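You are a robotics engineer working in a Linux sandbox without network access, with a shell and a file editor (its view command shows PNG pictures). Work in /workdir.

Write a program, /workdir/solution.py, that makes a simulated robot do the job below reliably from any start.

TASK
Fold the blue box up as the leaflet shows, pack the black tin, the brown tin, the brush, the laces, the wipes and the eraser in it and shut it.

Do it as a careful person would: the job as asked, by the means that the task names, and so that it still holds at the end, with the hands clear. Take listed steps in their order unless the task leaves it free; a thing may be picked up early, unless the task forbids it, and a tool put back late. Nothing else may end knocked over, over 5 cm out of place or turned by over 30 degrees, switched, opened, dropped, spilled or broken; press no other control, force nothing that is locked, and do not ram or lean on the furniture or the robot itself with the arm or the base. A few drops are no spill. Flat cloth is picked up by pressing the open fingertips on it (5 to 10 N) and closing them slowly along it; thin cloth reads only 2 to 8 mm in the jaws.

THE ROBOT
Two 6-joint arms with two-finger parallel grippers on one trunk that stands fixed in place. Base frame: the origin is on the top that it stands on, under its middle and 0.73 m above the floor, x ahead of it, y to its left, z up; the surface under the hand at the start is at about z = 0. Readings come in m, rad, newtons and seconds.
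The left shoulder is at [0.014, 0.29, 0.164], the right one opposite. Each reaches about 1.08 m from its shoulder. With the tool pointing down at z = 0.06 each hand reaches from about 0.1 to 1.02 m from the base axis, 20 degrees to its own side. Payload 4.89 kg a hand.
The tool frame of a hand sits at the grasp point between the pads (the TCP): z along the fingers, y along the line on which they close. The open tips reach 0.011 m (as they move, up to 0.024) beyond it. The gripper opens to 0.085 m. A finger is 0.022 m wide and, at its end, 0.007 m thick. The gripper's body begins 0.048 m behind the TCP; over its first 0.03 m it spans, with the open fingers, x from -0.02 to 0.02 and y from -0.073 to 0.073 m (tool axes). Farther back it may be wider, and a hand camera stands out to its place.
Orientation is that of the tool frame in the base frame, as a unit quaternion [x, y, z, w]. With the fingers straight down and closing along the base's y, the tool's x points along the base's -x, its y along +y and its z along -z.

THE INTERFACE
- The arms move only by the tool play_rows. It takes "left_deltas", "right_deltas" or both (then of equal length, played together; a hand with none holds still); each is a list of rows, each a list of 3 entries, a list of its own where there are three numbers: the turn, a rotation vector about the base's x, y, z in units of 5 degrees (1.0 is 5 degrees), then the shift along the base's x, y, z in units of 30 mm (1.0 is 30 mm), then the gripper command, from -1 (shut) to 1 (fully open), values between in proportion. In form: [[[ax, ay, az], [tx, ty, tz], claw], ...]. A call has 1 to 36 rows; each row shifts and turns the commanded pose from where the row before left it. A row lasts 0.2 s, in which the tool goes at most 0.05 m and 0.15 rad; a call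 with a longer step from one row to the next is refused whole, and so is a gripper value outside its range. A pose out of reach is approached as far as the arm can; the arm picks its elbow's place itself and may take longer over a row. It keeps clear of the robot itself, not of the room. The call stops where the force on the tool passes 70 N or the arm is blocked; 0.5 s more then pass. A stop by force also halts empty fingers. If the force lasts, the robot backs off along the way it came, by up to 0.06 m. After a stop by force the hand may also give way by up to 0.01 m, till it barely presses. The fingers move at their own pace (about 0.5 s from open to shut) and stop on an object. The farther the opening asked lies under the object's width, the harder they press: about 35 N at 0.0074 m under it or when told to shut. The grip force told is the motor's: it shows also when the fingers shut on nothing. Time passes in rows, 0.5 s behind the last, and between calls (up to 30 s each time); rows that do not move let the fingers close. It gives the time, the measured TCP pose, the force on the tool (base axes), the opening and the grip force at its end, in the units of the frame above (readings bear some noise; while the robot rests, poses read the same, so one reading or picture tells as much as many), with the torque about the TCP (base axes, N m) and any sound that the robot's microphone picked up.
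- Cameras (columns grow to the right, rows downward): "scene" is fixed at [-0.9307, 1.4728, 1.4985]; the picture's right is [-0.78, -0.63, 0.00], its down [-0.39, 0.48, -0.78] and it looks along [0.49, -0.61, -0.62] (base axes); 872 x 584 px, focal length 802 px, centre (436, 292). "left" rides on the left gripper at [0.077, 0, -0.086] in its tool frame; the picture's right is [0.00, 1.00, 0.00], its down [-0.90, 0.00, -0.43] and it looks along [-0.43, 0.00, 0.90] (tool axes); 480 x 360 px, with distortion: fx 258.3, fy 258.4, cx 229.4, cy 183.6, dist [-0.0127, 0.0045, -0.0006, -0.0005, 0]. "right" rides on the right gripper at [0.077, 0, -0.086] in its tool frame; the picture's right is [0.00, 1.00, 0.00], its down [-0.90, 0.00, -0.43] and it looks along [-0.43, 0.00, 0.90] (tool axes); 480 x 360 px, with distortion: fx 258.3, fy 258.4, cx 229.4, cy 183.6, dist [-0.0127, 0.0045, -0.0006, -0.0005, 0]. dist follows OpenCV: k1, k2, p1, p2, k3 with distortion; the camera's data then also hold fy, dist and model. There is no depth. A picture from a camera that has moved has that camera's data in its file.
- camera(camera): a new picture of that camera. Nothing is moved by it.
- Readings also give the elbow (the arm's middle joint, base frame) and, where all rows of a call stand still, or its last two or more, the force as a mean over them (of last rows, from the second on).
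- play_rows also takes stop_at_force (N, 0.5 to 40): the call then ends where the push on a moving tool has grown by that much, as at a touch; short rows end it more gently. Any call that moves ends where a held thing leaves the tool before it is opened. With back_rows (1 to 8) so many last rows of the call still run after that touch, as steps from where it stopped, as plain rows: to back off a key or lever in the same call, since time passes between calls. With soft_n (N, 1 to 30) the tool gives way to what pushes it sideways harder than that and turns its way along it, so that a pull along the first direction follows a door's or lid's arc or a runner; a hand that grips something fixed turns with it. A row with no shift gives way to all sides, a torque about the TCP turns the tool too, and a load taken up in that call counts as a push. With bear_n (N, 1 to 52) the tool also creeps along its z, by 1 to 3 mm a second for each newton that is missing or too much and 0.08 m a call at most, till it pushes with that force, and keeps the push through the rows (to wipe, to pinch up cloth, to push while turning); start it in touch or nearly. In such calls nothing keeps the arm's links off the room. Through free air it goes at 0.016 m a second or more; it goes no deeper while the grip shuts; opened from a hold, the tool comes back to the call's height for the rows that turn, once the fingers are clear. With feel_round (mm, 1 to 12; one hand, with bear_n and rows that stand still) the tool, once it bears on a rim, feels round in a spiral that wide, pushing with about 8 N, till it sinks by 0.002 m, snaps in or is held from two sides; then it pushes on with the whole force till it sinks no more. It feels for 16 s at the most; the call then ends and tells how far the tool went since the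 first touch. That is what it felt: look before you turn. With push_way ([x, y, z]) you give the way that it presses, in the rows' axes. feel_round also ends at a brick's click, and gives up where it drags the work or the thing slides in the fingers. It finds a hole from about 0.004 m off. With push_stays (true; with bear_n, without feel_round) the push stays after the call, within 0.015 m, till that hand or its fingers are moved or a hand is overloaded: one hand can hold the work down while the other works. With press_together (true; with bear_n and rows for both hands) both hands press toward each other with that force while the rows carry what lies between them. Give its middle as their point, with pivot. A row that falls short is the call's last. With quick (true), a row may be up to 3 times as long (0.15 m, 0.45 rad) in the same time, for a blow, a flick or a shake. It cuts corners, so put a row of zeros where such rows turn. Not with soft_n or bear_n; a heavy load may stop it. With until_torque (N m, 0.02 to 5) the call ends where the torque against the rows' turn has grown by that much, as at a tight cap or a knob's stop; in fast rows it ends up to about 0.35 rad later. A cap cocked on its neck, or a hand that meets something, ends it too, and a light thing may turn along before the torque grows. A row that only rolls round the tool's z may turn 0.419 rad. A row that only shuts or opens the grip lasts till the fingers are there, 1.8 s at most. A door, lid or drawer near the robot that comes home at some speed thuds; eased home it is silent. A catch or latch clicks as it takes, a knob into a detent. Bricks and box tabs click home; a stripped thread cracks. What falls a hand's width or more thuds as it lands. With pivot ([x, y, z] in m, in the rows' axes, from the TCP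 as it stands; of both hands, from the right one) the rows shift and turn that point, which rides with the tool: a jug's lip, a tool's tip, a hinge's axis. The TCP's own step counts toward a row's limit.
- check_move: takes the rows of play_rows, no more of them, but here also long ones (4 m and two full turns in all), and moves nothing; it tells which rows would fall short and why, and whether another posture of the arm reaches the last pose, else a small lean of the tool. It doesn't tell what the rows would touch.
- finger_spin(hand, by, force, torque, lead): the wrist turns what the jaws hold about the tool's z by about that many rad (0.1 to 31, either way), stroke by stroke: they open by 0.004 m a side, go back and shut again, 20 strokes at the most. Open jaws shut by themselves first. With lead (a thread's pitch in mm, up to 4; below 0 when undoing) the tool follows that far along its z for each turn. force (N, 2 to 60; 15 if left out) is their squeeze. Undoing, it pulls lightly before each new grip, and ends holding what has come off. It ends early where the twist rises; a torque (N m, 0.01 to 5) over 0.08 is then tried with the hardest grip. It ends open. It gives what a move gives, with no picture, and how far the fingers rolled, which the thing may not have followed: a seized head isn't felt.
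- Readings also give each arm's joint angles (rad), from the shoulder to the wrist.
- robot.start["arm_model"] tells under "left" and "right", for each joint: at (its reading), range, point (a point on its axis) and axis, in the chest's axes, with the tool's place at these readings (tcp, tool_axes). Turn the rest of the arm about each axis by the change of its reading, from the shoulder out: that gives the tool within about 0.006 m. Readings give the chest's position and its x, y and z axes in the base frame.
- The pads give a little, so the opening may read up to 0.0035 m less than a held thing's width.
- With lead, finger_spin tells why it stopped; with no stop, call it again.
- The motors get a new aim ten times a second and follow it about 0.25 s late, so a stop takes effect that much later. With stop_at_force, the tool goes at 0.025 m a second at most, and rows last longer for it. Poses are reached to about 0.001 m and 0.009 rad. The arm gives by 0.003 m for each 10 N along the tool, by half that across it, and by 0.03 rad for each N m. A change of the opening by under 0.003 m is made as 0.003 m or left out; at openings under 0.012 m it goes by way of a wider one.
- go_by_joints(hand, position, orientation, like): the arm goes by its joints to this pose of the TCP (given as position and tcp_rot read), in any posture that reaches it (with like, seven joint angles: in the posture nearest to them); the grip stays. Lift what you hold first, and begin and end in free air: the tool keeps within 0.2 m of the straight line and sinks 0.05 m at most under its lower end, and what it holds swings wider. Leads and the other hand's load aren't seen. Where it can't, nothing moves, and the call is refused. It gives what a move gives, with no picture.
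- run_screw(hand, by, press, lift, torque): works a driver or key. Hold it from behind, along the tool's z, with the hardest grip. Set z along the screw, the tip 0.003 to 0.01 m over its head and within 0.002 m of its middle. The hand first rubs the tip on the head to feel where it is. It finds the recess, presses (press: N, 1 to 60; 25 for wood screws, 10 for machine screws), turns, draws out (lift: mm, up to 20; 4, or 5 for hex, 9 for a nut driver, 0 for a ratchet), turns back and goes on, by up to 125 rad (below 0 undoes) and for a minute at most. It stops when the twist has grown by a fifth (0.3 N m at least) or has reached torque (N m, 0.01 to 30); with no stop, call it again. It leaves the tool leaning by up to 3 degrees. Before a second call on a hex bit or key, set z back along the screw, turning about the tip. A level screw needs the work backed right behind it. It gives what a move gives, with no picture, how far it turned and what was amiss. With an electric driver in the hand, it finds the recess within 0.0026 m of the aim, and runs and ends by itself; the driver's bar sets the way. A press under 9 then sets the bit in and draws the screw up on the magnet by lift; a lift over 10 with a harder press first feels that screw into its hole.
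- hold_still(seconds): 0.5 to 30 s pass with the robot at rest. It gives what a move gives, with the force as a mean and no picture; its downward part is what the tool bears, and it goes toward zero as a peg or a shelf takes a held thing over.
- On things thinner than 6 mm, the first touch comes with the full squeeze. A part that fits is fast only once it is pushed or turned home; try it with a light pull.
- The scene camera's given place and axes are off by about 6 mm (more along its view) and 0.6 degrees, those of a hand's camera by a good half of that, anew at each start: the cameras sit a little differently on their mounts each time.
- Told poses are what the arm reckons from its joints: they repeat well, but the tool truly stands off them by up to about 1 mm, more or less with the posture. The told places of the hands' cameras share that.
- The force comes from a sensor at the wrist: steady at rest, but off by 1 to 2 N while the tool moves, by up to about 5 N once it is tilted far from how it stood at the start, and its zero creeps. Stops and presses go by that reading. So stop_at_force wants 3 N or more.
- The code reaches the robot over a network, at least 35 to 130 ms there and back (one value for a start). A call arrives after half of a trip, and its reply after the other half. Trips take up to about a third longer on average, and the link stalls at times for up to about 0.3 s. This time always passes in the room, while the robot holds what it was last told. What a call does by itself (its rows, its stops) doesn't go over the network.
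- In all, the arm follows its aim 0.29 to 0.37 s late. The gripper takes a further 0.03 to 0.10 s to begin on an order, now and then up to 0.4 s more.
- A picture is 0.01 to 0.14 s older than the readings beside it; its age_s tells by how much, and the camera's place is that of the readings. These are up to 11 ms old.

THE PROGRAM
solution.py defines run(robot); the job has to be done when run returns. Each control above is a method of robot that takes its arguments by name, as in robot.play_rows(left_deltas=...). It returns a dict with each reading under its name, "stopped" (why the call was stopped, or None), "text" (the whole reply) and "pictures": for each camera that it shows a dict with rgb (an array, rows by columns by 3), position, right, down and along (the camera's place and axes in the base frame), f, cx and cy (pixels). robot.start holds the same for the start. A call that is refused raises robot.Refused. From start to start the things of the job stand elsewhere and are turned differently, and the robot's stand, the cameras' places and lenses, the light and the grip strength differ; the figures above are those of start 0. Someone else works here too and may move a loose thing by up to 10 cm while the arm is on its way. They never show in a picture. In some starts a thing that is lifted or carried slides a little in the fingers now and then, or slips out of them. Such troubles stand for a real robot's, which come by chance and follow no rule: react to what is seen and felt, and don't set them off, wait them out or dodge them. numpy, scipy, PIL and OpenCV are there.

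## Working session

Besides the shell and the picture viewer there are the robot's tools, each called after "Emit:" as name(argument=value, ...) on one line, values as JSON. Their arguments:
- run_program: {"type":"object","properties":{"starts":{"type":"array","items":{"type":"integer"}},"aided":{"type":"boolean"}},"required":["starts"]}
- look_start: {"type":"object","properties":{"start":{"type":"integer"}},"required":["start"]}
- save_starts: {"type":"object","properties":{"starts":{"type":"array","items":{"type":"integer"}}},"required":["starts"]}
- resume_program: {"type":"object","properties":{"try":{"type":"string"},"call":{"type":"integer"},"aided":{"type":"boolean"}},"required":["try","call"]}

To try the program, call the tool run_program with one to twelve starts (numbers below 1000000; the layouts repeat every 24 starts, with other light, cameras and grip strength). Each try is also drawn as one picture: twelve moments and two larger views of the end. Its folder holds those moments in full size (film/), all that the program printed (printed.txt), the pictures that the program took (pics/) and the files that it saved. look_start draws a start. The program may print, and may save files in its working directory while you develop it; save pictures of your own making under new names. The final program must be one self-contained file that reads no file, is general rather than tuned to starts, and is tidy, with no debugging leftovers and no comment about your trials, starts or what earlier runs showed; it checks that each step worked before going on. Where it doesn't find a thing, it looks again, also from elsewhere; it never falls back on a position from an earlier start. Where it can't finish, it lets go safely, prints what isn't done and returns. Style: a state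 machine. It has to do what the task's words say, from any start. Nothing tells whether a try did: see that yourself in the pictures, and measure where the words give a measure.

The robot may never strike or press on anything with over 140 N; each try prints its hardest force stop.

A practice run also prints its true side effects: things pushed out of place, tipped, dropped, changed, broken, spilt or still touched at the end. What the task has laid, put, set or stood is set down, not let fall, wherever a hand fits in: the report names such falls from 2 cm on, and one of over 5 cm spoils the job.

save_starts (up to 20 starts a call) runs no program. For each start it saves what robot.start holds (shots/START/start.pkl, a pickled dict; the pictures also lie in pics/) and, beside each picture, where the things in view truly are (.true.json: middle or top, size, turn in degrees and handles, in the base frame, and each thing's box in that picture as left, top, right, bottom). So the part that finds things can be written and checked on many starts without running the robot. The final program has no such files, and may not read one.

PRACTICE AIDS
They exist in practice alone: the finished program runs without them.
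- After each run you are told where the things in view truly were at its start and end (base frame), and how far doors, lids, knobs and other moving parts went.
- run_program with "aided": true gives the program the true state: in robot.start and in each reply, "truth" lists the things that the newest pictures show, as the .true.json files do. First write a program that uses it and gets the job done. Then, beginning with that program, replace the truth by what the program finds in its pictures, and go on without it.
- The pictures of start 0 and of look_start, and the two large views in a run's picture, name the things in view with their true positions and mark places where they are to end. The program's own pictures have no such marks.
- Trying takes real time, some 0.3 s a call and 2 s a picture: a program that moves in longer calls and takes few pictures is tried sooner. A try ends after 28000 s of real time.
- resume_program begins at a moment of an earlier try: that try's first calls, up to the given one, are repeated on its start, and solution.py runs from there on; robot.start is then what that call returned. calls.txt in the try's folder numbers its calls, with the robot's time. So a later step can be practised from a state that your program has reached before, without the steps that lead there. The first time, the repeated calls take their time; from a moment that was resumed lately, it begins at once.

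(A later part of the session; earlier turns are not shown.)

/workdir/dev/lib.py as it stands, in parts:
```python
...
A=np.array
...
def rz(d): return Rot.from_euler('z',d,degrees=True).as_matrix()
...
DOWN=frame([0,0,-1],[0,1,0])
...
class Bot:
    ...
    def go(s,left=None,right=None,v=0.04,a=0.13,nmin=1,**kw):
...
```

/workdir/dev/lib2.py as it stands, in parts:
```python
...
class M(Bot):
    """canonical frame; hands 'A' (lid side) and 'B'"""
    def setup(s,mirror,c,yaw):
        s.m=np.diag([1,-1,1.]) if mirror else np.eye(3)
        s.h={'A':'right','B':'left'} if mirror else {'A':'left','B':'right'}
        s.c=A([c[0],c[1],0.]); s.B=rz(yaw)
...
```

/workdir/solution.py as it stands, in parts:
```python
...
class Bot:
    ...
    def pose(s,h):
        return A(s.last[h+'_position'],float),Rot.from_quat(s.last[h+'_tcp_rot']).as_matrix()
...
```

Emit:
run_program(starts=[1], aided=true)

```text
start 1: the program ran to its end; ended at 449 s after 70 calls; force stops 0; side effects: none; picture: runs/017_start1/film.png
truly, at the start (base frame, m): blue box middle [0.233, -0.122, 0.002], turned -172.0 degrees; black tin middle [0.279, 0.171, 0.011], turned -30.0 degrees; blue box inside top [0.233, -0.124, 0.003], turned -172.0 degrees; brown tin middle [0.19, 0.247, 0.011], turned 170.0 degrees; brush middle [0.269, 0.328, 0.012], turned 156.0 degrees; laces middle [0.019, 0.128, 0.009], turned 82.0 degrees; wipes middle [0.153, 0.163, 0.01], turned -164.0 degrees; eraser middle [0.381, 0.14, 0.009], turned -50.0 degrees; blue box left front ear middle [0.349, 0.007, 0.002], turned to -0.0 degrees (shut 90.0, open 0.0); blue box left side middle [0.365, -0.104, 0.002], turned to 0.0 degrees (shut 90.0, open 0.0); blue box left back ear middle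 [0.38, -0.216, 0.002], turned to 0.0 degrees (shut 90.0, open 0.0); blue box front wall middle [0.218, -0.01, 0.002], turned to -0.0 degrees (shut 90.0, open 0.0); blue box wall top middle [0.214, 0.02, 0.002], turned to -0.0 degrees (shut 90.0, open 0.0); blue box inner wall middle [0.21, 0.049, 0.002], turned to -0.0 degrees (shut 90.0, open 0.0); blue box back wall middle [0.248, -0.234, 0.002], turned to -0.0 degrees (shut 90.0, open 0.0)
truly, at the end (base frame, m): blue box middle [0.232, -0.123, 0.002], turned -172.0 degrees; black tin middle [0.279, 0.171, 0.011], turned -30.0 degrees; blue box inside top [0.232, -0.125, 0.003], turned -172.0 degrees; brown tin middle [0.19, 0.247, 0.011], turned 170.0 degrees; brush middle [0.269, 0.328, 0.012], turned 156.0 degrees; laces middle [0.019, 0.128, 0.009], turned 82.0 degrees; wipes middle [0.153, 0.163, 0.01], turned -164.0 degrees; eraser middle [0.381, 0.14, 0.009], turned -50.0 degrees; blue box left side middle [0.343, -0.108, 0.028], turned to 78.1 degrees (shut 90.0, open 0.0); blue box right side middle [0.1, -0.141, 0.002], turned to 0.3 degrees (shut 90.0, open 0.0); blue box left front ear middle [0.328, 0.004, 0.027], turned to 0.0 degrees (shut 90.0, open 0.0); blue box left back ear middle [0.358, -0.219, 0.027], turned to 0.0 degrees (shut 90.0, open 0.0); blue box right front ear middle [0.085, -0.029, 0.002], turned to -0.0 degrees (shut 90.0, open 0.0); blue box right back ear middle [0.116, -0.252, 0.002], turned to 0.2 degrees (shut 90.0, open 0.0); blue box front wall middle [0.217, -0.011, 0.002], turned to 0.0 degrees (shut 90.0, open 0.0); blue box back wall middle [0.247, -0.235, 0.002], turned to 0.0 degrees (shut 90.0, open 0.0)
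truly, parts that move: blue box left front ear turns from 90 (shut) to 0 (open) degrees: -0 at the start, -0 to -0 on the way, 0 at the end; blue box left side turns from 90 (shut) to 0 (open) degrees: 0 at the start, 0 to 131.7 on the way, 78.1 at the end; blue box left back ear turns from 90 (shut) to 0 (open) degrees: 0 at the start, 0 to 0 on the way, 0 at the end; blue box front wall turns from 90 (shut) to 0 (open) degrees: -0 at the start, -0 to -0 on the way, 0 at the end; blue box wall top turns from 90 (shut) to 0 (open) degrees: -0 at the start, -0 to -0 on the way, -0 at the end; blue box inner wall turns from 90 (shut) to 0 (open) degrees: -0 at the start, -0 to -0 on the way, -0 at the end; blue box back wall turns from 90 (shut) to 0 (open) degrees: -0 at the start, -0 to 0.1 on the way, 0 at the end; blue box left lid wing turns from 90 (shut) to 0 (open) degrees: 0 at the start, 0 to 0 on the way, 0 at the end
625 B [-82.    1.    4.6] F[-3.8 -4.9 26.8] w0.0000 
lift A [115.3  -0.3  33.9] F[11.   1.2  2.4] w0.0622 B [-82.6   1.3   4.6] F[-5.3 -3.4 27.1] w0.0000 
box [0.231, -0.123, 0.002] -172.0 0 BW:0.1 FW:0 LBE:0 LFE:-0 LS:37.4 RBE:0.1 RFE:0 RS:0.1
box [0.231, -0.123, 0.002] -172.0 0 BW:0.1 FW:0 LBE:0 LFE:-0 LS:13.4 RBE:0.1 RFE:0 RS:0.1
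80 A [87.3 -0.9 43.9] F[3.7 0.7 1.7] w0.0607 B [-82.5   1.3   4.6] F[-5.2 -3.  27.1] w0.0000 
100 A [70.9 -0.7 40.9] F[ 3.6 -0.6 -1. ] w0.0603 B [-82.5   1.3   4.6] F[-5.3 -2.9 27.2] w0.0000 
box [0.231, -0.123, 0.002] -172.0 0 BW:0.1 FW:0 LBE:0 LFE:-0 LS:97.1 RBE:0.1 RFE:0 RS:0.1
box [0.231, -0.123, 0.002] -172.0 0 BW:0.1 FW:0 LFE:-0 LS:47.2 RBE:0.1 RFE:0 RS:0.2 WT:-0
dwell 0 [0.2, -0.3, 3.7]
box [0.231, -0.123, 0.002] -172.0 0 BW:0.1 FW:0 LBE:0 LFE:-0 LS:130.3 RBE:0.1 RFE:0 RS:0.2
box [0.231, -0.123, 0.002] -172.0 0 BW:0.1 FW:0 LBE:0 LFE:-0 LS:66.5 RBE:0.1 RFE:0 RS:0.2
dwell 3 [1.3, 1.8, 2.3]
box [0.231, -0.123, 0.002] -172.0 0 BW:0.1 FW:0 LBE:0 LFE:-0 LS:131.1 RBE:0.1 RFE:0 RS:0.2
box [0.231, -0.123, 0.002] -172.0 0 BW:0.1 FW:0 LBE:0 LFE:-0 LS:76.2 RBE:0.1 RFE:0 RS:0.2
dwell 10 [1.6, -1.5, 2.0]
box [0.232, -0.123, 0.002] -172.0 0 BW:0.1 FW:0 LBE:0 LFE:-0 LS:131.5 RBE:0.1 RFE:0 RS:0.2
box [0.232, -0.123, 0.002] -172.0 0 BW:0.1 FW:0 LBE:0 LFE:-0 LS:78 RBE:0.1 RFE:0 RS:0.2
dwell 20 [2.2, -0.6, 1.6]
box [0.232, -0.124, 0.002] -172.0 0 BW:0.1 FW:0 LBE:0 LFE:0 LS:131.1 RBE:0.1 RFE:0 RS:0.2
box [0.232, -0.124, 0.002] -172.0 0 BW:0.1 FW:0 LBE:0 LFE:0 LS:78 RBE:0.1 RFE:0 RS:0.2
dwell 30 [1.8, 0.1, 1.7]
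box [0.232, -0.124, 0.002] -172.0 0 BW:0.1 FW:0 LBE:0 LFE:0 LS:131.6 RBE:0.1 RFE:0 RS:0.2
box [0.232, -0.124, 0.002] -172.0 0 BW:0.1 FW:0 LBE:0 LFE:0 LS:78.1 RBE:0.1 RFE:0 RS:0.2
dwell 60 [1.6, -0.4, 1.2]
box [0.232, -0.124, 0.002] -172.0 0 BW:0.1 FW:0 LBE:0 LFE:0 LS:131.7 RBE:0.1 RFE:0 RS:0.2
box [0.232, -0.124, 0.002] -172.0 0 BW:0.1 FW:0 LBE:0 LFE:0 LS:78.2 RBE:0.1 RFE:0 RS:0.2
dwell 120 [1.3, -0.5, 1.5]
box [0.232, -0.124, 0.002] -172.0 0 BW:0.1 FW:0 LBE:0 LFE:0 LS:131.4 RBE:0.2 RFE:0 RS:0.2
box [0.232, -0.124, 0.002] -172.0 0 BW:0.1 FW:0 LBE:0 LFE:0 LS:78.2 RBE:0.2 RFE:0 RS:0.2
box [0.232, -0.124, 0.002] -172.0 0 BW:0.1 FW:0 LBE:0 LFE:0 LS:78.2 RBE:0.2 RFE:0 RS:0.3
box [0.232, -0.124, 0.002] -172.0 0 BW:0.1 FW:0 LBE:0 LFE:0 LS:78.1 RBE:0.2 RFE:-0 RS:0.3
box [0.232, -0.124, 0.002] -172.0 0 BW:0.1 FW:0 LBE:0 LFE:0 LS:78.1 RBE:0.2 RFE:-0 RS:0.3
box [0.232, -0.124, 0.002] -172.0 0 BW:0.1 FW:0 LBE:0 LFE:0 LS:78.1 RBE:0.2 RFE:-0 RS:0.3
```

```bash
cd /workdir
cat > dev/layouts.py <<'EOF'
import json,glob,numpy as np,cv2,pickle
def truth(s):
    T={}
    for f in glob.glob('/workdir/shots/%d/pics/*.true.json'%s):
        d=json.load(open(f))
        for t in (d['things'] if isinstance(d,dict) else d): T[t['name']]=t
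    return T
half=[(0,-.1965),(.043,-.1965),(.045,-.1995),(.074,-.1995),(.076,-.1965),(.102,-.1965),(.102,-.1465),(.1065,-.1395),(.1065,-.0865),(.110,-.0865),(.110,-.1425),(.14,-.1425),(.158,-.11),(.160,-.0835),(.160,.0835),(.158,.11),(.14,.1425),(.110,.1425),(.110,.0865),(.1065,.0865),(.1065,.14),(.1016,.148),(.146,.19),(.146,.297),(.1016,.297),(.097,.303),(.088,.349),(0,.349)]
OUT=np.array(half+[(-x,y) for x,y in half[::-1]])
def R2(d):
    a=np.radians(d); return np.array([[np.cos(a),-np.sin(a)],[np.sin(a),np.cos(a)]])
if __name__=='__main__':
    ims=[]
    S=300
    for s in range(24):
        T=truth(s); im=np.full((270,390,3),255,'u1')
        px=lambda P:np.int32(np.c_[195-np.atleast_2d(P)[:,1]*S,230-np.atleast_2d(P)[:,0]*S])
        b=T.get('blue box')
        if b: cv2.fillPoly(im,[px(OUT@R2(b['yaw']).T+b['centre'][:2])],(230,160,90))
        for n,t in T.items():
            if n.startswith('blue') or 'size' not in t or 'centre' not in t: continue
            q=np.array([[1,1],[1,-1],[-1,-1],[-1,1]])*np.array(t['size'][:2])/2
            cv2.polylines(im,[px(q@R2(t['yaw']).T+t['centre'][:2])],True,(0,0,200) if n!='leaflet' else (0,140,0),1)
        for c,r in(((.06,.42),.075),((.06,-.42),.075),((0,0),.05)): cv2.circle(im,tuple(px(np.array(c))[0]),int(r*S),(0,0,0),1)
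        for x in(0,.2,.4,.6): cv2.line(im,(0,int(230-x*S)),(390,int(230-x*S)),(210,210,210),1)
        cv2.putText(im,str(s),(4,18),0,0.6,(0,0,0),2); cv2.rectangle(im,(0,0),(389,269),(0,0,0),1)
        ims.append(im)
        print(s,b and (b['centre'][:2],b['yaw']),'leaf',T.get('leaflet') and (T['leaflet']['centre'][:2],T['leaflet']['yaw']),len([n for n in T if n in('black tin','brown tin','brush','laces','wipes','eraser')]))
    cv2.imwrite('/tmp/a.png',np.vstack([np.hstack(ims[i:i+4]) for i in range(0,24,4)]))
EOF
python3 dev/layouts.py
```

```text
0 ([0.109, 0.234], -3.0) leaf ([0.596, 0.155], -93.0) 6
1 ([0.233, -0.122], -172.0) leaf None 6
2 ([0.181, 0.17], 0.0) leaf ([0.447, 0.245], -89.0) 6
3 ([0.104, 0.184], -8.0) leaf ([0.644, -0.78], -90.0) 4
4 ([0.128, 0.231], 14.0) leaf ([0.451, 0.359], -83.0) 6
5 ([0.155, 0.188], 5.0) leaf ([0.539, 0.161], -95.0) 6
6 ([0.156, 0.175], -1.0) leaf ([0.644, -0.88], -90.0) 6
7 ([0.094, 0.224], 1.0) leaf ([0.481, 0.305], -90.0) 6
8 ([0.084, 0.159], 4.0) leaf ([0.644, -0.88], -90.0) 6
9 ([0.104, 0.196], -17.0) leaf ([0.644, -0.78], -90.0) 5
10 ([0.161, 0.227], -23.0) leaf ([0.493, 0.163], -88.0) 6
11 ([0.175, 0.167], 20.0) leaf ([0.579, 0.094], -77.0) 6
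12 ([0.153, 0.222], 10.0) leaf ([0.573, 0.177], -73.0) 5
13 ([0.109, 0.219], 10.0) leaf ([0.508, 0.243], -100.0) 5
14 ([0.1, 0.232], -10.0) leaf ([0.452, 0.366], -86.0) 5
15 ([0.206, 0.27], -4.0) leaf ([0.467, 0.27], -90.0) 6
16 ([0.121, 0.166], 1.0) leaf ([0.644, -0.88], -90.0) 4
17 ([0.169, 0.181], 12.0) leaf ([0.644, -0.88], -90.0) 6
18 ([0.242, 0.04], 37.0) leaf ([0.599, -0.01], -83.0) 6
19 ([0.071, 0.211], 28.0) leaf ([0.594, -0.83], -90.0) 5
20 ([0.158, 0.235], -23.0) leaf ([0.549, 0.205], -103.0) 6
21 ([0.162, -0.181], 180.0) leaf None 6
22 ([0.15, 0.198], -13.0) leaf ([0.458, 0.163], -91.0) 3
23 ([0.089, 0.232], -6.0) leaf ([0.548, 0.172], -90.0) 6
```

View /tmp/a.png

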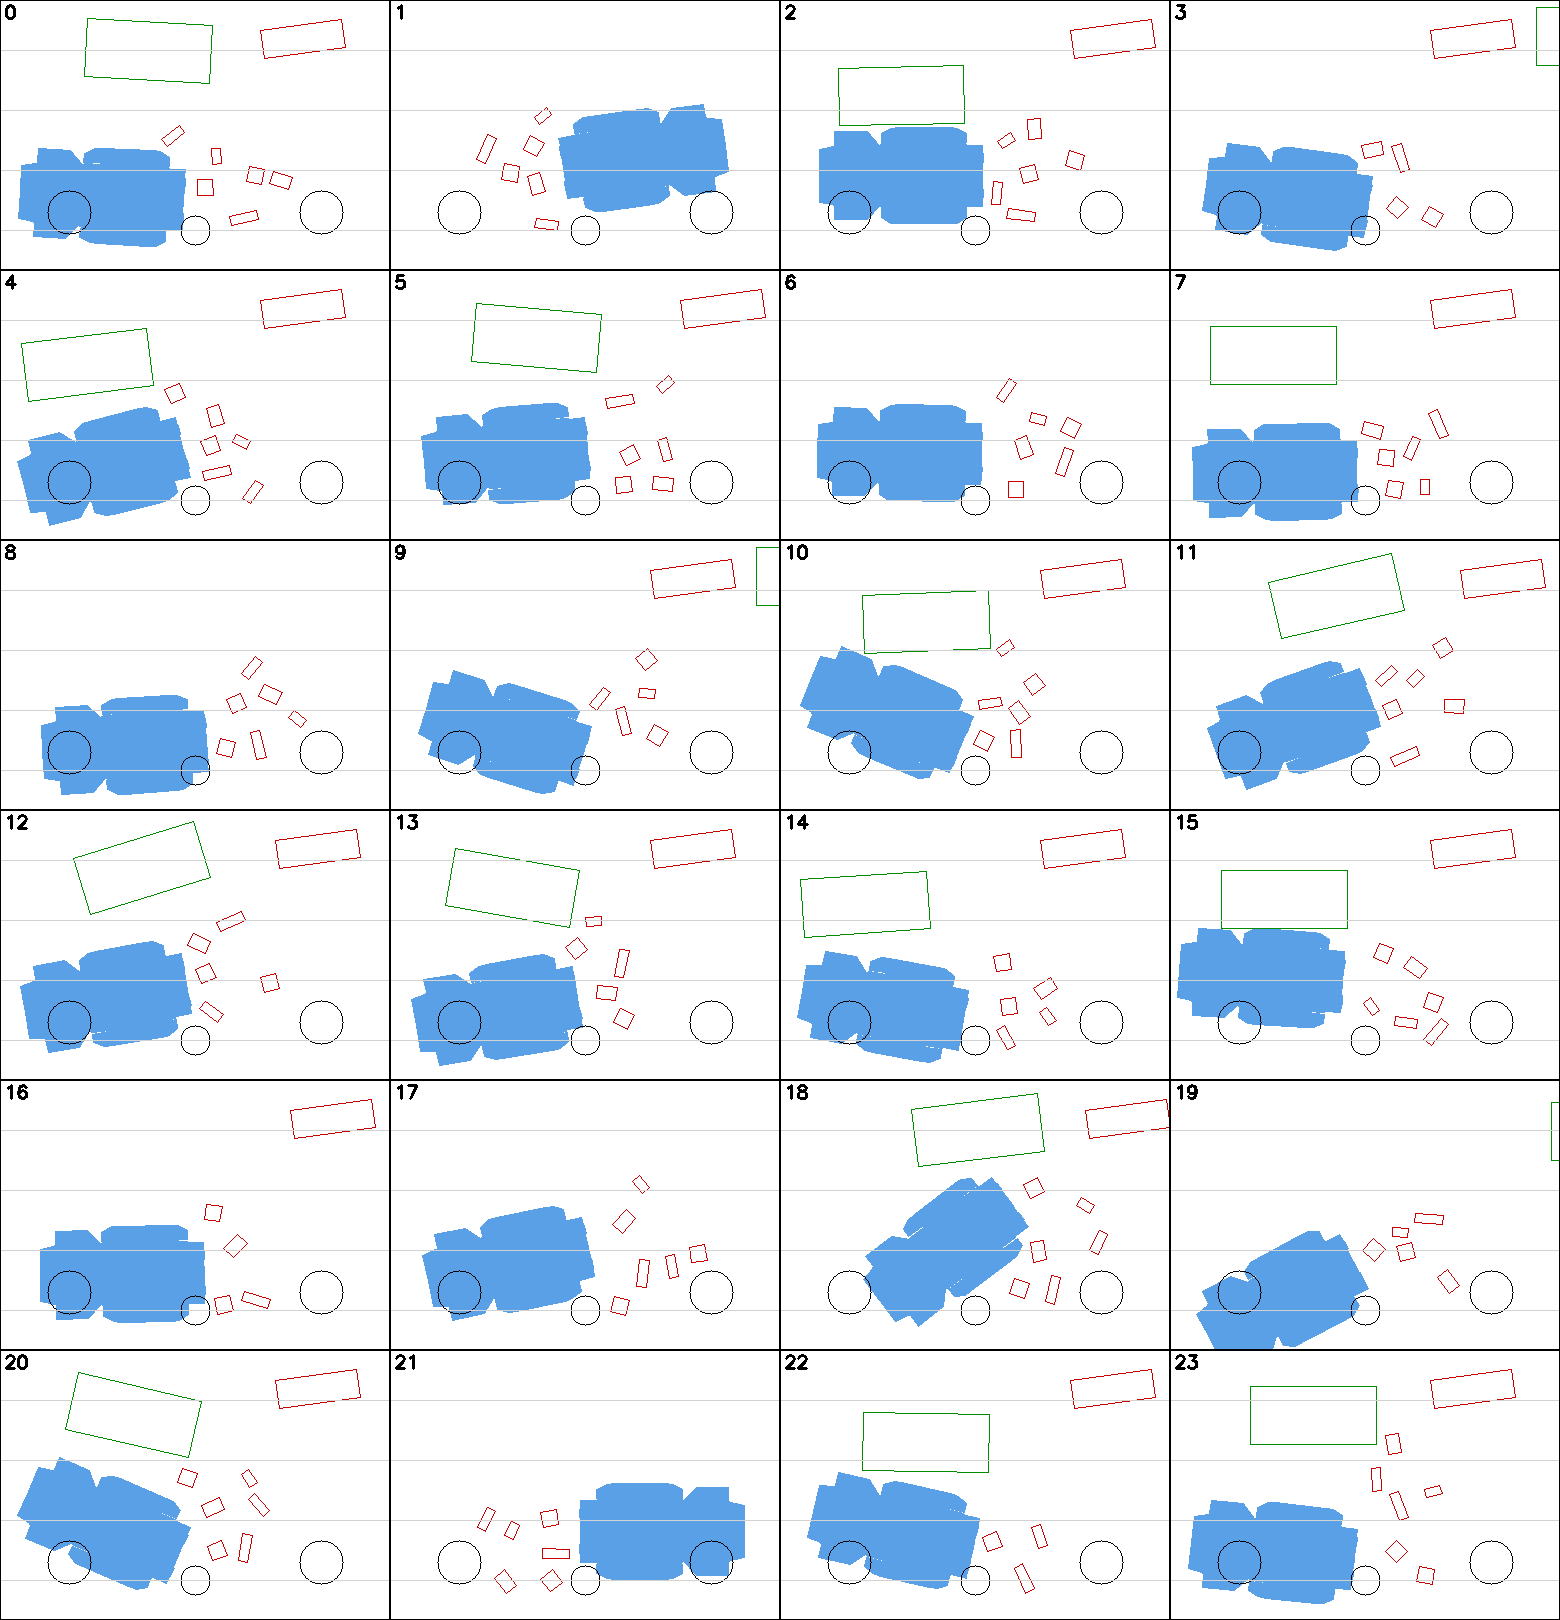

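```bash
cd /workdir && grep -l check_move dev/*.py; grep -l "fall\|short" runs/*/printed.txt; python3 - <<'EOF'
import pickle,numpy as np
np.set_printoptions(precision=4,suppress=True)
for s in (0,1,5,21):
    d=pickle.load(open('shots/%d/start.pkl'%s,'rb'))
    if s==0:
        print(d.keys()); 
        for h in ('left','right'): print(h,d['arm_model'][h])
    print(s,d['left_position'],d['right_position'],d['left_joint angles'],d['right_joint angles'],d.get('chest position'),d['arm_model']['left']['joints'][0] if 'joints' in d['arm_model']['left'] else '')
EOF
```

```text
dict_keys(['stopped', 'text', 't', 'left_position', 'left_tcp_rot', 'left_contact_force', 'left_ft_torque', 'left_grip_width', 'left_grip_force', 'left_joint angles', 'left_elbow', 'right_position', 'right_tcp_rot', 'right_contact_force', 'right_ft_torque', 'right_grip_width', 'right_grip_force', 'right_joint angles', 'right_elbow', 'chest position', 'chest axes', 'pictures', 'arm_model'])
left {'at': [0.33667, 0.17977, 0.0, 1.46573, 1.64619, 1.57027, 0.3365], 'range': [[-2.96706, 2.96706], [-1.65806, 1.95477], [0.0, 0.0], [0.03491, 2.86234], [-1.15192, 4.76475], [-2.96706, 2.96706], [-3.05433, 3.05433]], 'point': [[0.06, 0.42, 0.0], [0.0144, 0.2897, 0.0], [0.0144, 0.2897, 0.0], [0.1294, 0.3883, 0.4182], [0.4983, 0.2592, 0.3889], [0.4564, 0.1393, 0.3889], [0.5508, 0.1062, 0.289]], 'axis': [[0.0, 0.0, -1.0], [0.3303, 0.9439, 0.0], [0.0, 0.0, 0.0], [0.3303, 0.9439, 0.0], [-0.3303, -0.9439, 0.0], [0.9439, -0.3303, 0.0008], [-0.0006, 0.0007, 1.0]], 'slides': [False, False, False, False, False, False, False], 'tcp': [0.5509, 0.1061, 0.147], 'tool_axes': [[-1.0, 0.0002, -0.0006], [0.0002, 1.0, -0.0007], [0.0006, -0.0007, -1.0]]}
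right {'at': [0.03735, -0.122, 0.0, 1.8202, 1.69838, 1.57027, 0.03735], 'range': [[-2.96706, 2.96706], [-1.65806, 1.95477], [0.0, 0.0], [0.03491, 2.86234], [-1.15192, 4.76475], [-2.96706, 2.96706], [-3.05433, 3.05433]], 'point': [[0.06, -0.42, 0.0], [0.0548, -0.2821, 0.0], [0.0548, -0.2821, 0.0], [0.008, -0.4149, 0.4219], [0.3966, -0.4004, 0.3721], [0.3919, -0.2735, 0.3721], [0.4918, -0.2697, 0.2721]], 'axis': [[0.0, 0.0, 1.0], [-0.0373, 0.9993, 0.0], [0.0, 0.0, 0.0], [-0.0373, 0.9993, 0.0], [0.0373, -0.9993, 0.0], [-0.9993, -0.0373, -0.0002], [0.0002, 0.0005, -1.0]], 'slides': [False, False, False, False, False, False, False], 'tcp': [0.4918, -0.2697, 0.1301], 'tool_axes': [[-1.0, 0.0, -0.0002], [0.0, 1.0, 0.0005], [0.0002, 0.0005, -1.0]]}
0 [0.5509, 0.1063, 0.311] [0.4918, -0.2696, 0.294] [0.337, 0.18, 0.0, 1.466, 1.646, 1.571, 0.337] [0.037, -0.122, 0.0, 1.82, 1.698, 1.571, 0.037] [-0.0001, -0.0, 0.164] 
1 [0.5306, 0.5778, 0.3125] [0.4748, 0.0236, 0.2904] [-0.597, -0.03, 0.0, 1.688, 1.658, 1.571, -0.597] [0.597, 0.244, 0.0, 1.438, 1.684, 1.571, 0.599] [0.0, -0.0001, 0.1641] 
5 [0.4746, -0.0203, 0.2738] [0.5673, -0.4665, 0.2953] [0.592, 0.243, 0.0, 1.484, 1.728, 1.571, 0.592] [-0.358, 0.005, 0.0, 1.698, 1.705, 1.569, -0.36] [-0.0, 0.0001, 0.1641] 
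21 [0.3939, 0.5581, 0.2567] [0.4746, 0.0165, 0.2968] [-0.773, -0.365, 0.0, 2.094, 1.73, 1.571, -0.773] [0.586, 0.23, 0.0, 1.44, 1.67, 1.571, 0.588] [-0.0, 0.0, 0.1641] 
```

```bash
cd /workdir && python3 - <<'EOF'
import pickle,numpy as np
print({(tuple(pickle.load(open('shots/%d/start.pkl'%s,'rb'))['arm_model'][h]['point'][0])) for s in range(24) for h in('left','right')})
EOF
cat > dev/e15.py <<'EOF'
def run(robot):
    b=M(robot); b.setup(False,[0,0],0)
    def chk(tag,**ways):
        rows={}
        for h,way in ways.items():
            p,R=b.cmd[h]; r=[]
            for p1,R1 in way:
                r.append([list(np.degrees(Rot.from_matrix(R1@R.T).as_rotvec())/5),list((A(p1)-p)/0.03),-1]); p,R=A(p1),R1
            rows[h+'_deltas']=r
        t=time.time()
        try: o=robot.check_move(**rows)
        except Exception as e: print(tag,'EXC',e); return
        print(tag,{k:v for k,v in o.items() if k in('stopped','text') or not k.startswith(('left','right','chest'))})
    b.go(left=([0.3,0.2,0.3],None,0),right=([0.3,-0.2,0.3],None,0))
    chk('ok',left=[([0.3,0.1,0.1],DOWN)])
    chk('mast',left=[([0.2,0.0,0.1],DOWN),([0.1,0.0,0.1],DOWN),([0.0,0.0,0.1],DOWN)])
    chk('other',left=[([0.3,0.0,0.3],DOWN),([0.3,-0.2,0.3],DOWN),([0.3,0.2,0.3],DOWN)])
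    chk('both',left=[([0.3,0.07,0.1],DOWN),([0.3,0.06,0.1],DOWN),([0.3,0.05,0.1],DOWN),([0.3,0.04,0.1],DOWN)],right=[([0.3,-0.07,0.1],DOWN),([0.3,-0.06,0.1],DOWN),([0.3,-0.05,0.1],DOWN),([0.3,-0.04,0.1],DOWN)])
    chk('near',left=[([0.2,0.3,0.05],DOWN),([0.15,0.35,0.05],DOWN)])
    chk('roll',left=[([0.3,0.2,0.3],rz(a)@DOWN) for a in (90,180,270)])
    chk('table',left=[([0.3,0.2,-0.1],DOWN)])
EOF
cat dev/lib.py dev/lib2.py dev/e15.py > solution.py
```

```text
{(0.06, -0.42, 0.0), (0.06, 0.42, 0.0)}
```

Emit:
run_program(starts=[0], aided=true)

```text
start 0: the program ran to its end; ended at 3 s after 8 calls; force stops 0; side effects: none; picture: runs/018_start0/film.png
truly, at the start (base frame, m): blue box middle [0.109, 0.234, 0.002], turned -3.0 degrees; black tin middle [0.142, -0.034, 0.011], turned 91.0 degrees; brown tin middle [0.181, -0.202, 0.011], turned 78.0 degrees; brush middle [0.04, -0.164, 0.012], turned 104.0 degrees; laces middle [0.312, 0.073, 0.009], turned -51.0 degrees; wipes middle [0.165, -0.287, 0.01], turned 71.0 degrees; eraser middle [0.246, -0.071, 0.009], turned 2.0 degrees; leaflet middle [0.596, 0.155, 0.133], turned -93.0 degrees; finished boot middle [0.637, -0.36, 0.045], turned -82.0 degrees; blue box right front ear middle [0.237, 0.115, 0.002], turned to -0.0 degrees (shut 90.0, open 0.0)
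truly, at the end (base frame, m): blue box middle [0.109, 0.234, 0.002], turned -3.0 degrees; black tin middle [0.142, -0.034, 0.011], turned 91.0 degrees; brown tin middle [0.181, -0.202, 0.011], turned 78.0 degrees; brush middle [0.04, -0.164, 0.012], turned 104.0 degrees; laces middle [0.312, 0.073, 0.009], turned -51.0 degrees; wipes middle [0.165, -0.287, 0.01], turned 71.0 degrees; eraser middle [0.246, -0.071, 0.009], turned 2.0 degrees; blue box right side middle [0.242, 0.227, 0.002], turned to 0.0 degrees (shut 90.0, open 0.0); blue box right front ear middle [0.237, 0.115, 0.002], turned to -0.0 degrees (shut 90.0, open 0.0); blue box right back ear middle [0.248, 0.34, 0.002], turned to 0.0 degrees (shut 90.0, open 0.0); leaflet middle [0.596, 0.155, 0.133], turned -93.0 degrees; blue box front wall middle [0.104, 0.121, 0.002], turned to -0.0 degrees (shut 90.0, open 0.0); blue box wall top middle [0.102, 0.091, 0.002], turned to -0.0 degrees (shut 90.0, open 0.0); blue box back wall middle [0.115, 0.347, 0.002], turned to -0.0 degrees (shut 90.0, open 0.0); blue box inner wall middle [0.101, 0.061, 0.002], turned to -0.0 degrees (shut 90.0, open 0.0); blue box right lid wing middle [0.243, 0.452, 0.002], turned to 0.0 degrees (shut 90.0, open 0.0)
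truly, parts that move: blue box right front ear turns from 90 (shut) to 0 (open) degrees: -0 at the start, -0 to -0 on the way, -0 at the end; blue box right side turns from 90 (shut) to 0 (open) degrees: 0 at the start, 0 to 0 on the way, 0 at the end; blue box right back ear turns from 90 (shut) to 0 (open) degrees: 0 at the start, 0 to 0 on the way, 0 at the end; blue box front wall turns from 90 (shut) to 0 (open) degrees: -0 at the start, -0 to -0 on the way, -0 at the end; blue box wall top turns from 90 (shut) to 0 (open) degrees: -0 at the start, -0 to -0 on the way, -0 at the end; blue box back wall turns from 90 (shut) to 0 (open) degrees: -0 at the start, -0 to -0 on the way, -0 at the end; blue box inner wall turns from 90 (shut) to 0 (open) degrees: -0 at the start, -0 to -0 on the way, -0 at the end; blue box right lid wing turns from 90 (shut) to 0 (open) degrees: 0 at the start, 0 to 0 on the way, 0 at the end
52, 0.021], 'yaw': 91.0, 'tilt': 0, 'foot_top_z': [0.0, 0.021]}, {'name': 'brown tin', 'centre': [0.181, -0.202, 0.011], 'size': [0.052, 0.052, 0.021], 'yaw': 78.0, 'tilt': 0, 'foot_top_z': [0.0, 0.021]}, {'name': 'brush', 'centre': [0.04, -0.164, 0.012], 'size': [0.092, 0.032, 0.023], 'yaw': 104.0, 'tilt': 0, 'foot_top_z': [0.0, 0.023]}, {'name': 'laces', 'centre': [0.312, 0.073, 0.009], 'size': [0.075, 0.03, 0.018], 'yaw': -51.0, 'tilt': 0, 'foot_top_z': [0.0, 0.018]}, {'name': 'wipes', 'centre': [0.165, -0.287, 0.01], 'size': [0.066, 0.044, 0.02], 'yaw': 71.0, 'tilt': 0, 'foot_top_z': [0.0, 0.02]}, {'name': 'eraser', 'centre': [0.246, -0.071, 0.009], 'size': [0.052, 0.03, 0.018], 'yaw': 2.0, 'tilt': 0, 'foot_top_z': [0.0, 0.018]}, {'name': 'blue box right side', 'centre': [0.242, 0.227, 0.002], 'moves': 'turns', 'axis': [-0.05, -1.0, 0.0], 'pivot':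 [0.216, 0.228, 0.002], 'now': 0.0, 'shut_open': [90.0, 0.0]}, {'name': 'blue box right front ear', 'centre': [0.237, 0.115, 0.002], 'handles': [[0.231, 0.092, 0.002]], 'moves': 'turns', 'axis': [-1.0, 0.05, 0.0], 'pivot': [0.239, 0.144, 0.002], 'now': -0.0, 'shut_open': [90.0, 0.0]}, {'name': 'blue box right back ear', 'centre': [0.248, 0.34, 0.002], 'handles': [[0.245, 0.362, 0.002]], 'moves': 'turns', 'axis': [1.0, -0.05, 0.0], 'pivot': [0.247, 0.31, 0.002], 'now': 0.0, 'shut_open': [90.0, 0.0]}, {'name': 'leaflet', 'centre': [0.596, 0.155, 0.133], 'size': [0.42, 0.193, 0.265], 'yaw': -93.0, 'tilt': 0, 'foot_top_z': [0.0, 0.265]}, {'name': 'blue box front wall', 'centre': [0.104, 0.121, 0.002], 'moves': 'turns', 'axis': [-1.0, 0.05, 0.0], 'pivot': [0.105, 0.147, 0.002], 'now': -0.0, 'shut_open': [90.0, 0.0]}, {'name': 'blue box wall top', 'centre': [0.102, 0.091, 0.002], 'moves': 'turns', 'axis': [-1.0, 0.05, 0.0], 'pivot': [0.102, 0.094, 0.002], 'now': -0.0, 'shut_open': [90.0, 0.0]}, {'name': 'blue box back wall', 'centre': [0.115, 0.347, 0.002], 'moves': 'turns', 'axis': [1.0, -0.05, 0.0], 'pivot': [0.114, 0.32, 0.002], 'now': -0.0, 'shut_open': [90.0, 0.0]}, {'name': 'blue box inner wall', 'centre': [0.101, 0.061, 0.002], 'handles': [[0.1, 0.043, 0.002]], 'moves': 'turns', 'axis': [-1.0, 0.05, 0.0], 'pivot': [0.102, 0.088, 0.002], 'now': -0.0, 'shut_open': [90.0, 0.0]}, {'name': 'blue box right lid wing', 'centre': [0.243, 0.452, 0.002], 'handles': [[0.26, 0.464, 0.002]], 'moves': 'turns', 'axis': [-0.05, -1.0, 0.0], 'pivot': [0.222, 0.45, 0.002], 'now': 0.0, 'shut_open': [90.0, 0.0]}], 'pictures': {}}
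```

```bash
cd /workdir && python3 - <<'EOF'
import re
for l in open('runs/018_start0/printed.txt'):
    print(re.sub(r"'truth'.*","",l)[:1500])
EOF
```

```text
ok {'stopped': None, 'text': 'every row is in reach', 'every row is in reach': '', 

mast {'stopped': None, 'text': "left hand would fall short: row 3 (row 3: the arm would meet the robot's body; short by 0.092 m and 0.0 rad; no clear posture reaches the last pose from here)", 

other {'stopped': None, 'text': 'left hand would fall short: row 2, 3 (row 2: the arm would meet the other arm; short by 0.08 m and 0.0 rad; another posture of the arm reaches the last pose)', 

both {'stopped': None, 'text': 'every row is in reach', 'every row is in reach': '', 

near {'stopped': None, 'text': "left hand would fall short: row 1, 2 (row 1: the arm would meet the robot's body; short by 0.067 m and 0.0 rad; no clear posture reaches the last pose from here)", 

roll {'stopped': None, 'text': 'left hand would fall short: row 2, 3 (row 2: joint 6 at its end (1 is at the shoulder); short by 0.002 m and 0.384 rad; another posture of the arm reaches the last pose)', 

table {'stopped': None, 'text': 'every row is in reach', 'every row is in reach': '', 
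```

```bash
mkdir -p /workdir/src && cd /workdir && cat > src/a_rig.py <<'EOF'
import math
from dataclasses import dataclass, replace

import cv2
import numpy as np
from scipy.spatial.transform import Rotation

UP = np.array([0.0, 0.0, 1.0])
DOWN = np.diag([-1.0, 1.0, -1.0])
OPEN = 0.085
FINGER_HALF = 0.011


class Trouble(Exception):
    """A step did not work out."""


def turn(degrees):
    """Rotation about the vertical."""
    return Rotation.from_euler("z", degrees, degrees=True).as_matrix()


def heading(degrees):
    """Level unit vector."""
    return np.array([math.cos(math.radians(degrees)), math.sin(math.radians(degrees)), 0.0])


def wrap(degrees, period=360.0):
    return (degrees + period / 2) % period - period / 2


def tip_length(width):
    """How far the fingertips reach beyond the TCP at an opening."""
    return float(np.interp(width, [0, 0.02, 0.03, 0.04, 0.05, 0.06, 0.07, 0.078, 0.085],
                           [0.0239, 0.0241, 0.0236, 0.0226, 0.0211, 0.019, 0.0163, 0.0137, 0.011]))


@dataclass(frozen=True)
class Pose:
    """A hand's pose, given by a point at its fingertips.

    yaw turns the hand about the vertical (0: camera toward -x), lean tips its body toward a level
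    direction (a vector as long as the angle, in degrees), and offset tells where the point lies
    from the middle of the fingertips, along the tool's x and y.
    """
    point: tuple
    yaw: float = 0.0
    lean: tuple = (0.0, 0.0, 0.0)
    width: float = 0.0
    offset: tuple = (0.0, 0.0)

    @property
    def axes(self):
        tilt = Rotation.from_rotvec(np.cross(UP, self.lean), degrees=True).as_matrix()
        return tilt @ turn(self.yaw) @ DOWN

    @property
    def lever(self):
        return np.array([*self.offset, tip_length(self.width)])

    @property
    def tcp(self):
        return np.array(self.point) - self.axes @ self.lever

    def but(self, **changes):
        return replace(self, **changes)

    def at_height(self, z):
        return self.but(point=(self.point[0], self.point[1], z))

    def shifted(self, by):
        return self.but(point=np.array(self.point) + by)

    def like(self, other):
        """The same tool pose, told by the opening and the point of another."""
        return self.but(point=self.tcp + self.axes @ other.lever, width=other.width, offset=other.offset)

    def toward(self, other, part):
        def mix(a, b):
            return np.array(a, float) * (1 - part) + np.array(b, float) * part
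        return other.but(point=mix(self.point, other.point), yaw=float(mix(self.yaw, other.yaw)),
                         lean=mix(self.lean, other.lean))


class Rig:
    """The two arms, in a frame mirrored so that hand A is on the +y side, where the box's lid lies."""

    def __init__(self, robot, mirrored=False):
        self.robot = robot
        self.reply = robot.start
        self.set_sides(mirrored)

    def set_sides(self, mirrored):
        self.mirror = np.diag([1.0, -1.0 if mirrored else 1.0, 1.0])
        self.side = dict(zip("AB", ("right", "left") if mirrored else ("left", "right")))
        self.aim = {}
        for hand in "AB":
            self.aim[hand] = Pose((0, 0, 0), width=min(OPEN, self.opening(hand)))
            self.sync(hand)

    def read(self, hand, name):
        return np.array(self.reply[f"{self.side[hand]}_{name}"], float)

    def opening(self, hand):
        return float(self.read(hand, "grip_width"))

    def force(self, hand):
        return self.mirror @ self.read(hand, "contact_force")

    def measured(self, hand):
        """Where a hand is, told like the pose that it was last sent to."""
        axes = self.mirror @ Rotation.from_quat(self.read(hand, "tcp_rot")).as_matrix() @ self.mirror
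        back = -axes[:, 2]
        level = math.hypot(back[0], back[1])
        lean = np.array([back[0], back[1], 0.0]) * math.degrees(math.atan2(level, back[2])) / max(level, 1e-9)
        flat = Pose((0, 0, 0), 0.0, lean).axes.T @ axes
        joints = self.read(hand, "joint angles")
        rough = math.degrees(joints[0] - joints[6]) * (1 if hand == "B" else -1)
        yaw = rough + wrap(-math.degrees(math.atan2(flat[1, 0], flat[0, 0])) - rough)
        aim = self.aim[hand]
        point = self.mirror @ self.read(hand, "position") + axes @ aim.lever
        return aim.but(point=point, yaw=yaw, lean=lean)

    def sync(self, *hands):
        """Let the next move start from where the hands are."""
        for hand in hands:
            self.aim[hand] = self.measured(hand)

    def rows(self, ways, step, swing):
        """Rows for the hands' ways (lists of poses, played together), and each hand's last pose."""
        legs = max(len(way) for way in ways.values())
        now = {hand: self.aim[hand] for hand in ways}
        rows = {hand: [] for hand in ways}
        for leg in range(legs):
            goals = {hand: way[min(leg, len(way) - 1)] for hand, way in ways.items()}
            now = {hand: now[hand].like(goals[hand]) for hand in ways}
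            count = 1
            for hand, goal in goals.items():
                angle = abs(goal.yaw - now[hand].yaw) + np.linalg.norm(np.subtract(goal.lean, now[hand].lean))
                shift = np.linalg.norm(np.subtract(goal.point, now[hand].point))
                count = max(count, math.ceil(angle / swing), math.ceil(shift / step))
            for hand, goal in goals.items():
                poses = [now[hand].toward(goal, i / count) for i in range(count + 1)]
                for a, b in zip(poses, poses[1:]):
                    spin = self.mirror @ b.axes @ a.axes.T @ self.mirror
                    rows[hand].append([(Rotation.from_matrix(spin).as_rotvec(degrees=True) / 5).tolist(),
                                       (self.mirror @ (b.tcp - a.tcp) / 0.03).tolist(),
                                       min(1.0, 2 * goal.width / OPEN - 1)])
            now = goals
        return rows, now

    def go(self, step=0.04, swing=8.0, rest=0, **ways):
        """Move the hands through poses; step (m) and swing (degrees) are the most for one row."""
        ways = {hand: [way] if isinstance(way, Pose) else list(way) for hand, way in ways.items()}
        rows, ends = self.rows(ways, step, swing)
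        for hand_rows in rows.values():
            hand_rows += [[[0, 0, 0], [0, 0, 0], hand_rows[-1][2]]] * rest
        self.aim.update(ends)
        total = len(next(iter(rows.values())))
        for first in range(0, total, 36):
            self.reply = self.robot.play_rows(**{f"{self.side[hand]}_deltas": hand_rows[first:first + 36]
                                                 for hand, hand_rows in rows.items()})
            if self.reply["stopped"]:
                self.sync("A", "B")
                raise Trouble(self.reply["stopped"])

    def wait(self, seconds):
        self.reply = self.robot.hold_still(seconds=seconds)


@dataclass(frozen=True)
class Place:
    """A frame on the table."""
    x: float
    y: float
    yaw: float

    def at(self, x, y, z=0.0):
        return np.array([self.x, self.y, 0.0]) + turn(self.yaw) @ (x, y, z)

    def local(self, point):
        return turn(-self.yaw) @ (np.array(point) - (self.x, self.y, 0.0))

    def way(self, degrees):
        return heading(self.yaw + degrees)
EOF
cat > dev/dbg.py <<'EOF'

# ---------------------------------------------------------------- dev helpers
import pickle
np.set_printoptions(precision=4,suppress=True,linewidth=200)
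SHORT={'front wall':'FW','back wall':'BW','wall top':'WT','inner wall':'IW','lid':'LID','lid flap':'FLAP','left lid wing':'LW','right lid wing':'RW'}
def things(rig,reply=None):
    t=(reply or rig.reply).get('truth') or []
    rig.T=getattr(rig,'T',{})
    for x in t: rig.T[x['name']]=x
    return {x['name']:x for x in t}
def snap(rig,*cams,save=None):
    T={}
    for c in cams or ('scene',):
        c=rig.side.get(c,c); r=rig.robot.camera(camera=c); T.update(things(rig,r))
        if save: pickle.dump((dict(r['pictures'][c]),r.get('truth')),open(save+'_'+c+'.pkl','wb'))
    return T
def angs(T):
    b=T.get('blue box')
    return ('box %s %s %s '%(b['centre'],b['yaw'],b['tilt']) if b else '')+' '.join('%s:%g'%(SHORT.get(n[9:],''.join(k[0] for k in n[9:].split()).upper()),t['now']) for n,t in sorted(T.items()) if 'now' in t and n.startswith('blue') and abs(t['now'])>0.5)
def see(rig,*cams): print('   ',angs(snap(rig,*cams)))
def truebox(rig):
    b=rig.T['blue box']; m=rig.mirror[1,1]
    return Place(b['centre'][0],b['centre'][1]*m,wrap(b['yaw'] if m>0 else 180-b['yaw']))
def show(rig,box,tag,hands='AB'):
    snd=[l for l in rig.reply['text'].split('\n') if 'sound' in l or 'click' in l or 'hear' in l or 'short' in l]
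    print(tag,*['%s %s F%s w%.4f'%(h,np.round(box.local(rig.measured(h).point)*1000,1),np.round(turn(-box.yaw)@rig.force(h),1),rig.opening(h)) for h in hands],snd or '','|',angs(things(rig)))
EOF
cat > dev/e16.py <<'EOF'
def flap(rig,box,hand,hinge,out,L,yaw,top,sx):
    o=box.way(out); H=box.at(*hinge,0.0015)
    pp=lambda u,h,lean=-3:Pose(H+o*u+UP*(h-0.0015),yaw,o*lean,0,(sx*FINGER_HALF,0))
    return pp
def side(rig,box,sx,push,hold):
    L=0.0535
    yawp=box.yaw+({'A':-180,'B':180}[push] if sx>0 else 0); yawh=box.yaw+({'A':-180,'B':180}[hold] if sx<0 else 0)
    pp=flap(rig,box,push,(sx*0.1065,0),0 if sx>0 else 180,L,yawp,0,-1)
    hp=Pose(box.at(-sx*0.05,0,0),yawh,box.way(0)*-sx*10,0.06)
    G=lambda p,h,**k:rig.go(**{push:p,hold:h},**k)
    P=lambda p,**k:rig.go(**{push:p},**k)
    G(pp(L+0.008,0.12),hp.at_height(0.12))
    G(pp(L+0.006,0.008),hp.at_height(0.015)); show(rig,box,'above'); rig.wait(1); show(rig,box,'above+1')
    rig.sync('A','B')
    G(pp(L+0.006,-0.001),hp.at_height(-0.005),step=0.005,rest=2); show(rig,box,'down')
    P([pp(L-0.002,-0.0015),pp(L-0.006,-0.002)],step=0.004); show(rig,box,'press')
    r=L-0.006
    arc=lambda r,a:(r*math.cos(math.radians(a)),r*math.sin(math.radians(a)))
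    P([pp(arc(r,a)[0],arc(r,a)[1]-0.002*(1-a/40)) for a in range(5,41,5)],step=0.01); show(rig,box,'lift'); see(rig)
    rig.wait(2)
    P([pp(L+0.006,0.03),pp(L+0.006,0.005)],step=0.01); see(rig)
    way=[pp(arc(L,a)[0]+0.0015,max(0.005,arc(L,a)[1]-0.014),0) for a in range(20,81,10)]
    P(way,step=0.01); show(rig,box,'80')
    way=[pp(arc(L-0.014,a)[0]+arc(0.0015,a)[1],arc(L-0.014,a)[1]-arc(0.0015,a)[0]+0.0015,0) for a in (90,100,110,120,130,138)]
    P(way,step=0.01); show(rig,box,'top'); rig.wait(8); see(rig)
    P(way[::-1]+[pp(0.025,0.045,0),pp(0.025,0.12,0)],step=0.02); see(rig)
    rig.go(**{hold:hp.at_height(0.12)})
def run(robot):
    rig=Rig(robot,True); things(rig); box=truebox(rig); print(box,rig.aim)
    rig.go(A=Pose((0.35,0.25,0.25),-180),B=Pose((0.25,-0.1,0.25)))
    side(rig,box,1,'A','B')
    box=truebox(rig)
    rig.go(A=Pose((0.3,0.2,0.15),-180),B=Pose((0.12,0.08,0.15)))
    side(rig,box,-1,'B','A')
EOF
cat src/a_rig.py dev/dbg.py dev/e16.py > solution.py
```

```text
(no output)
```

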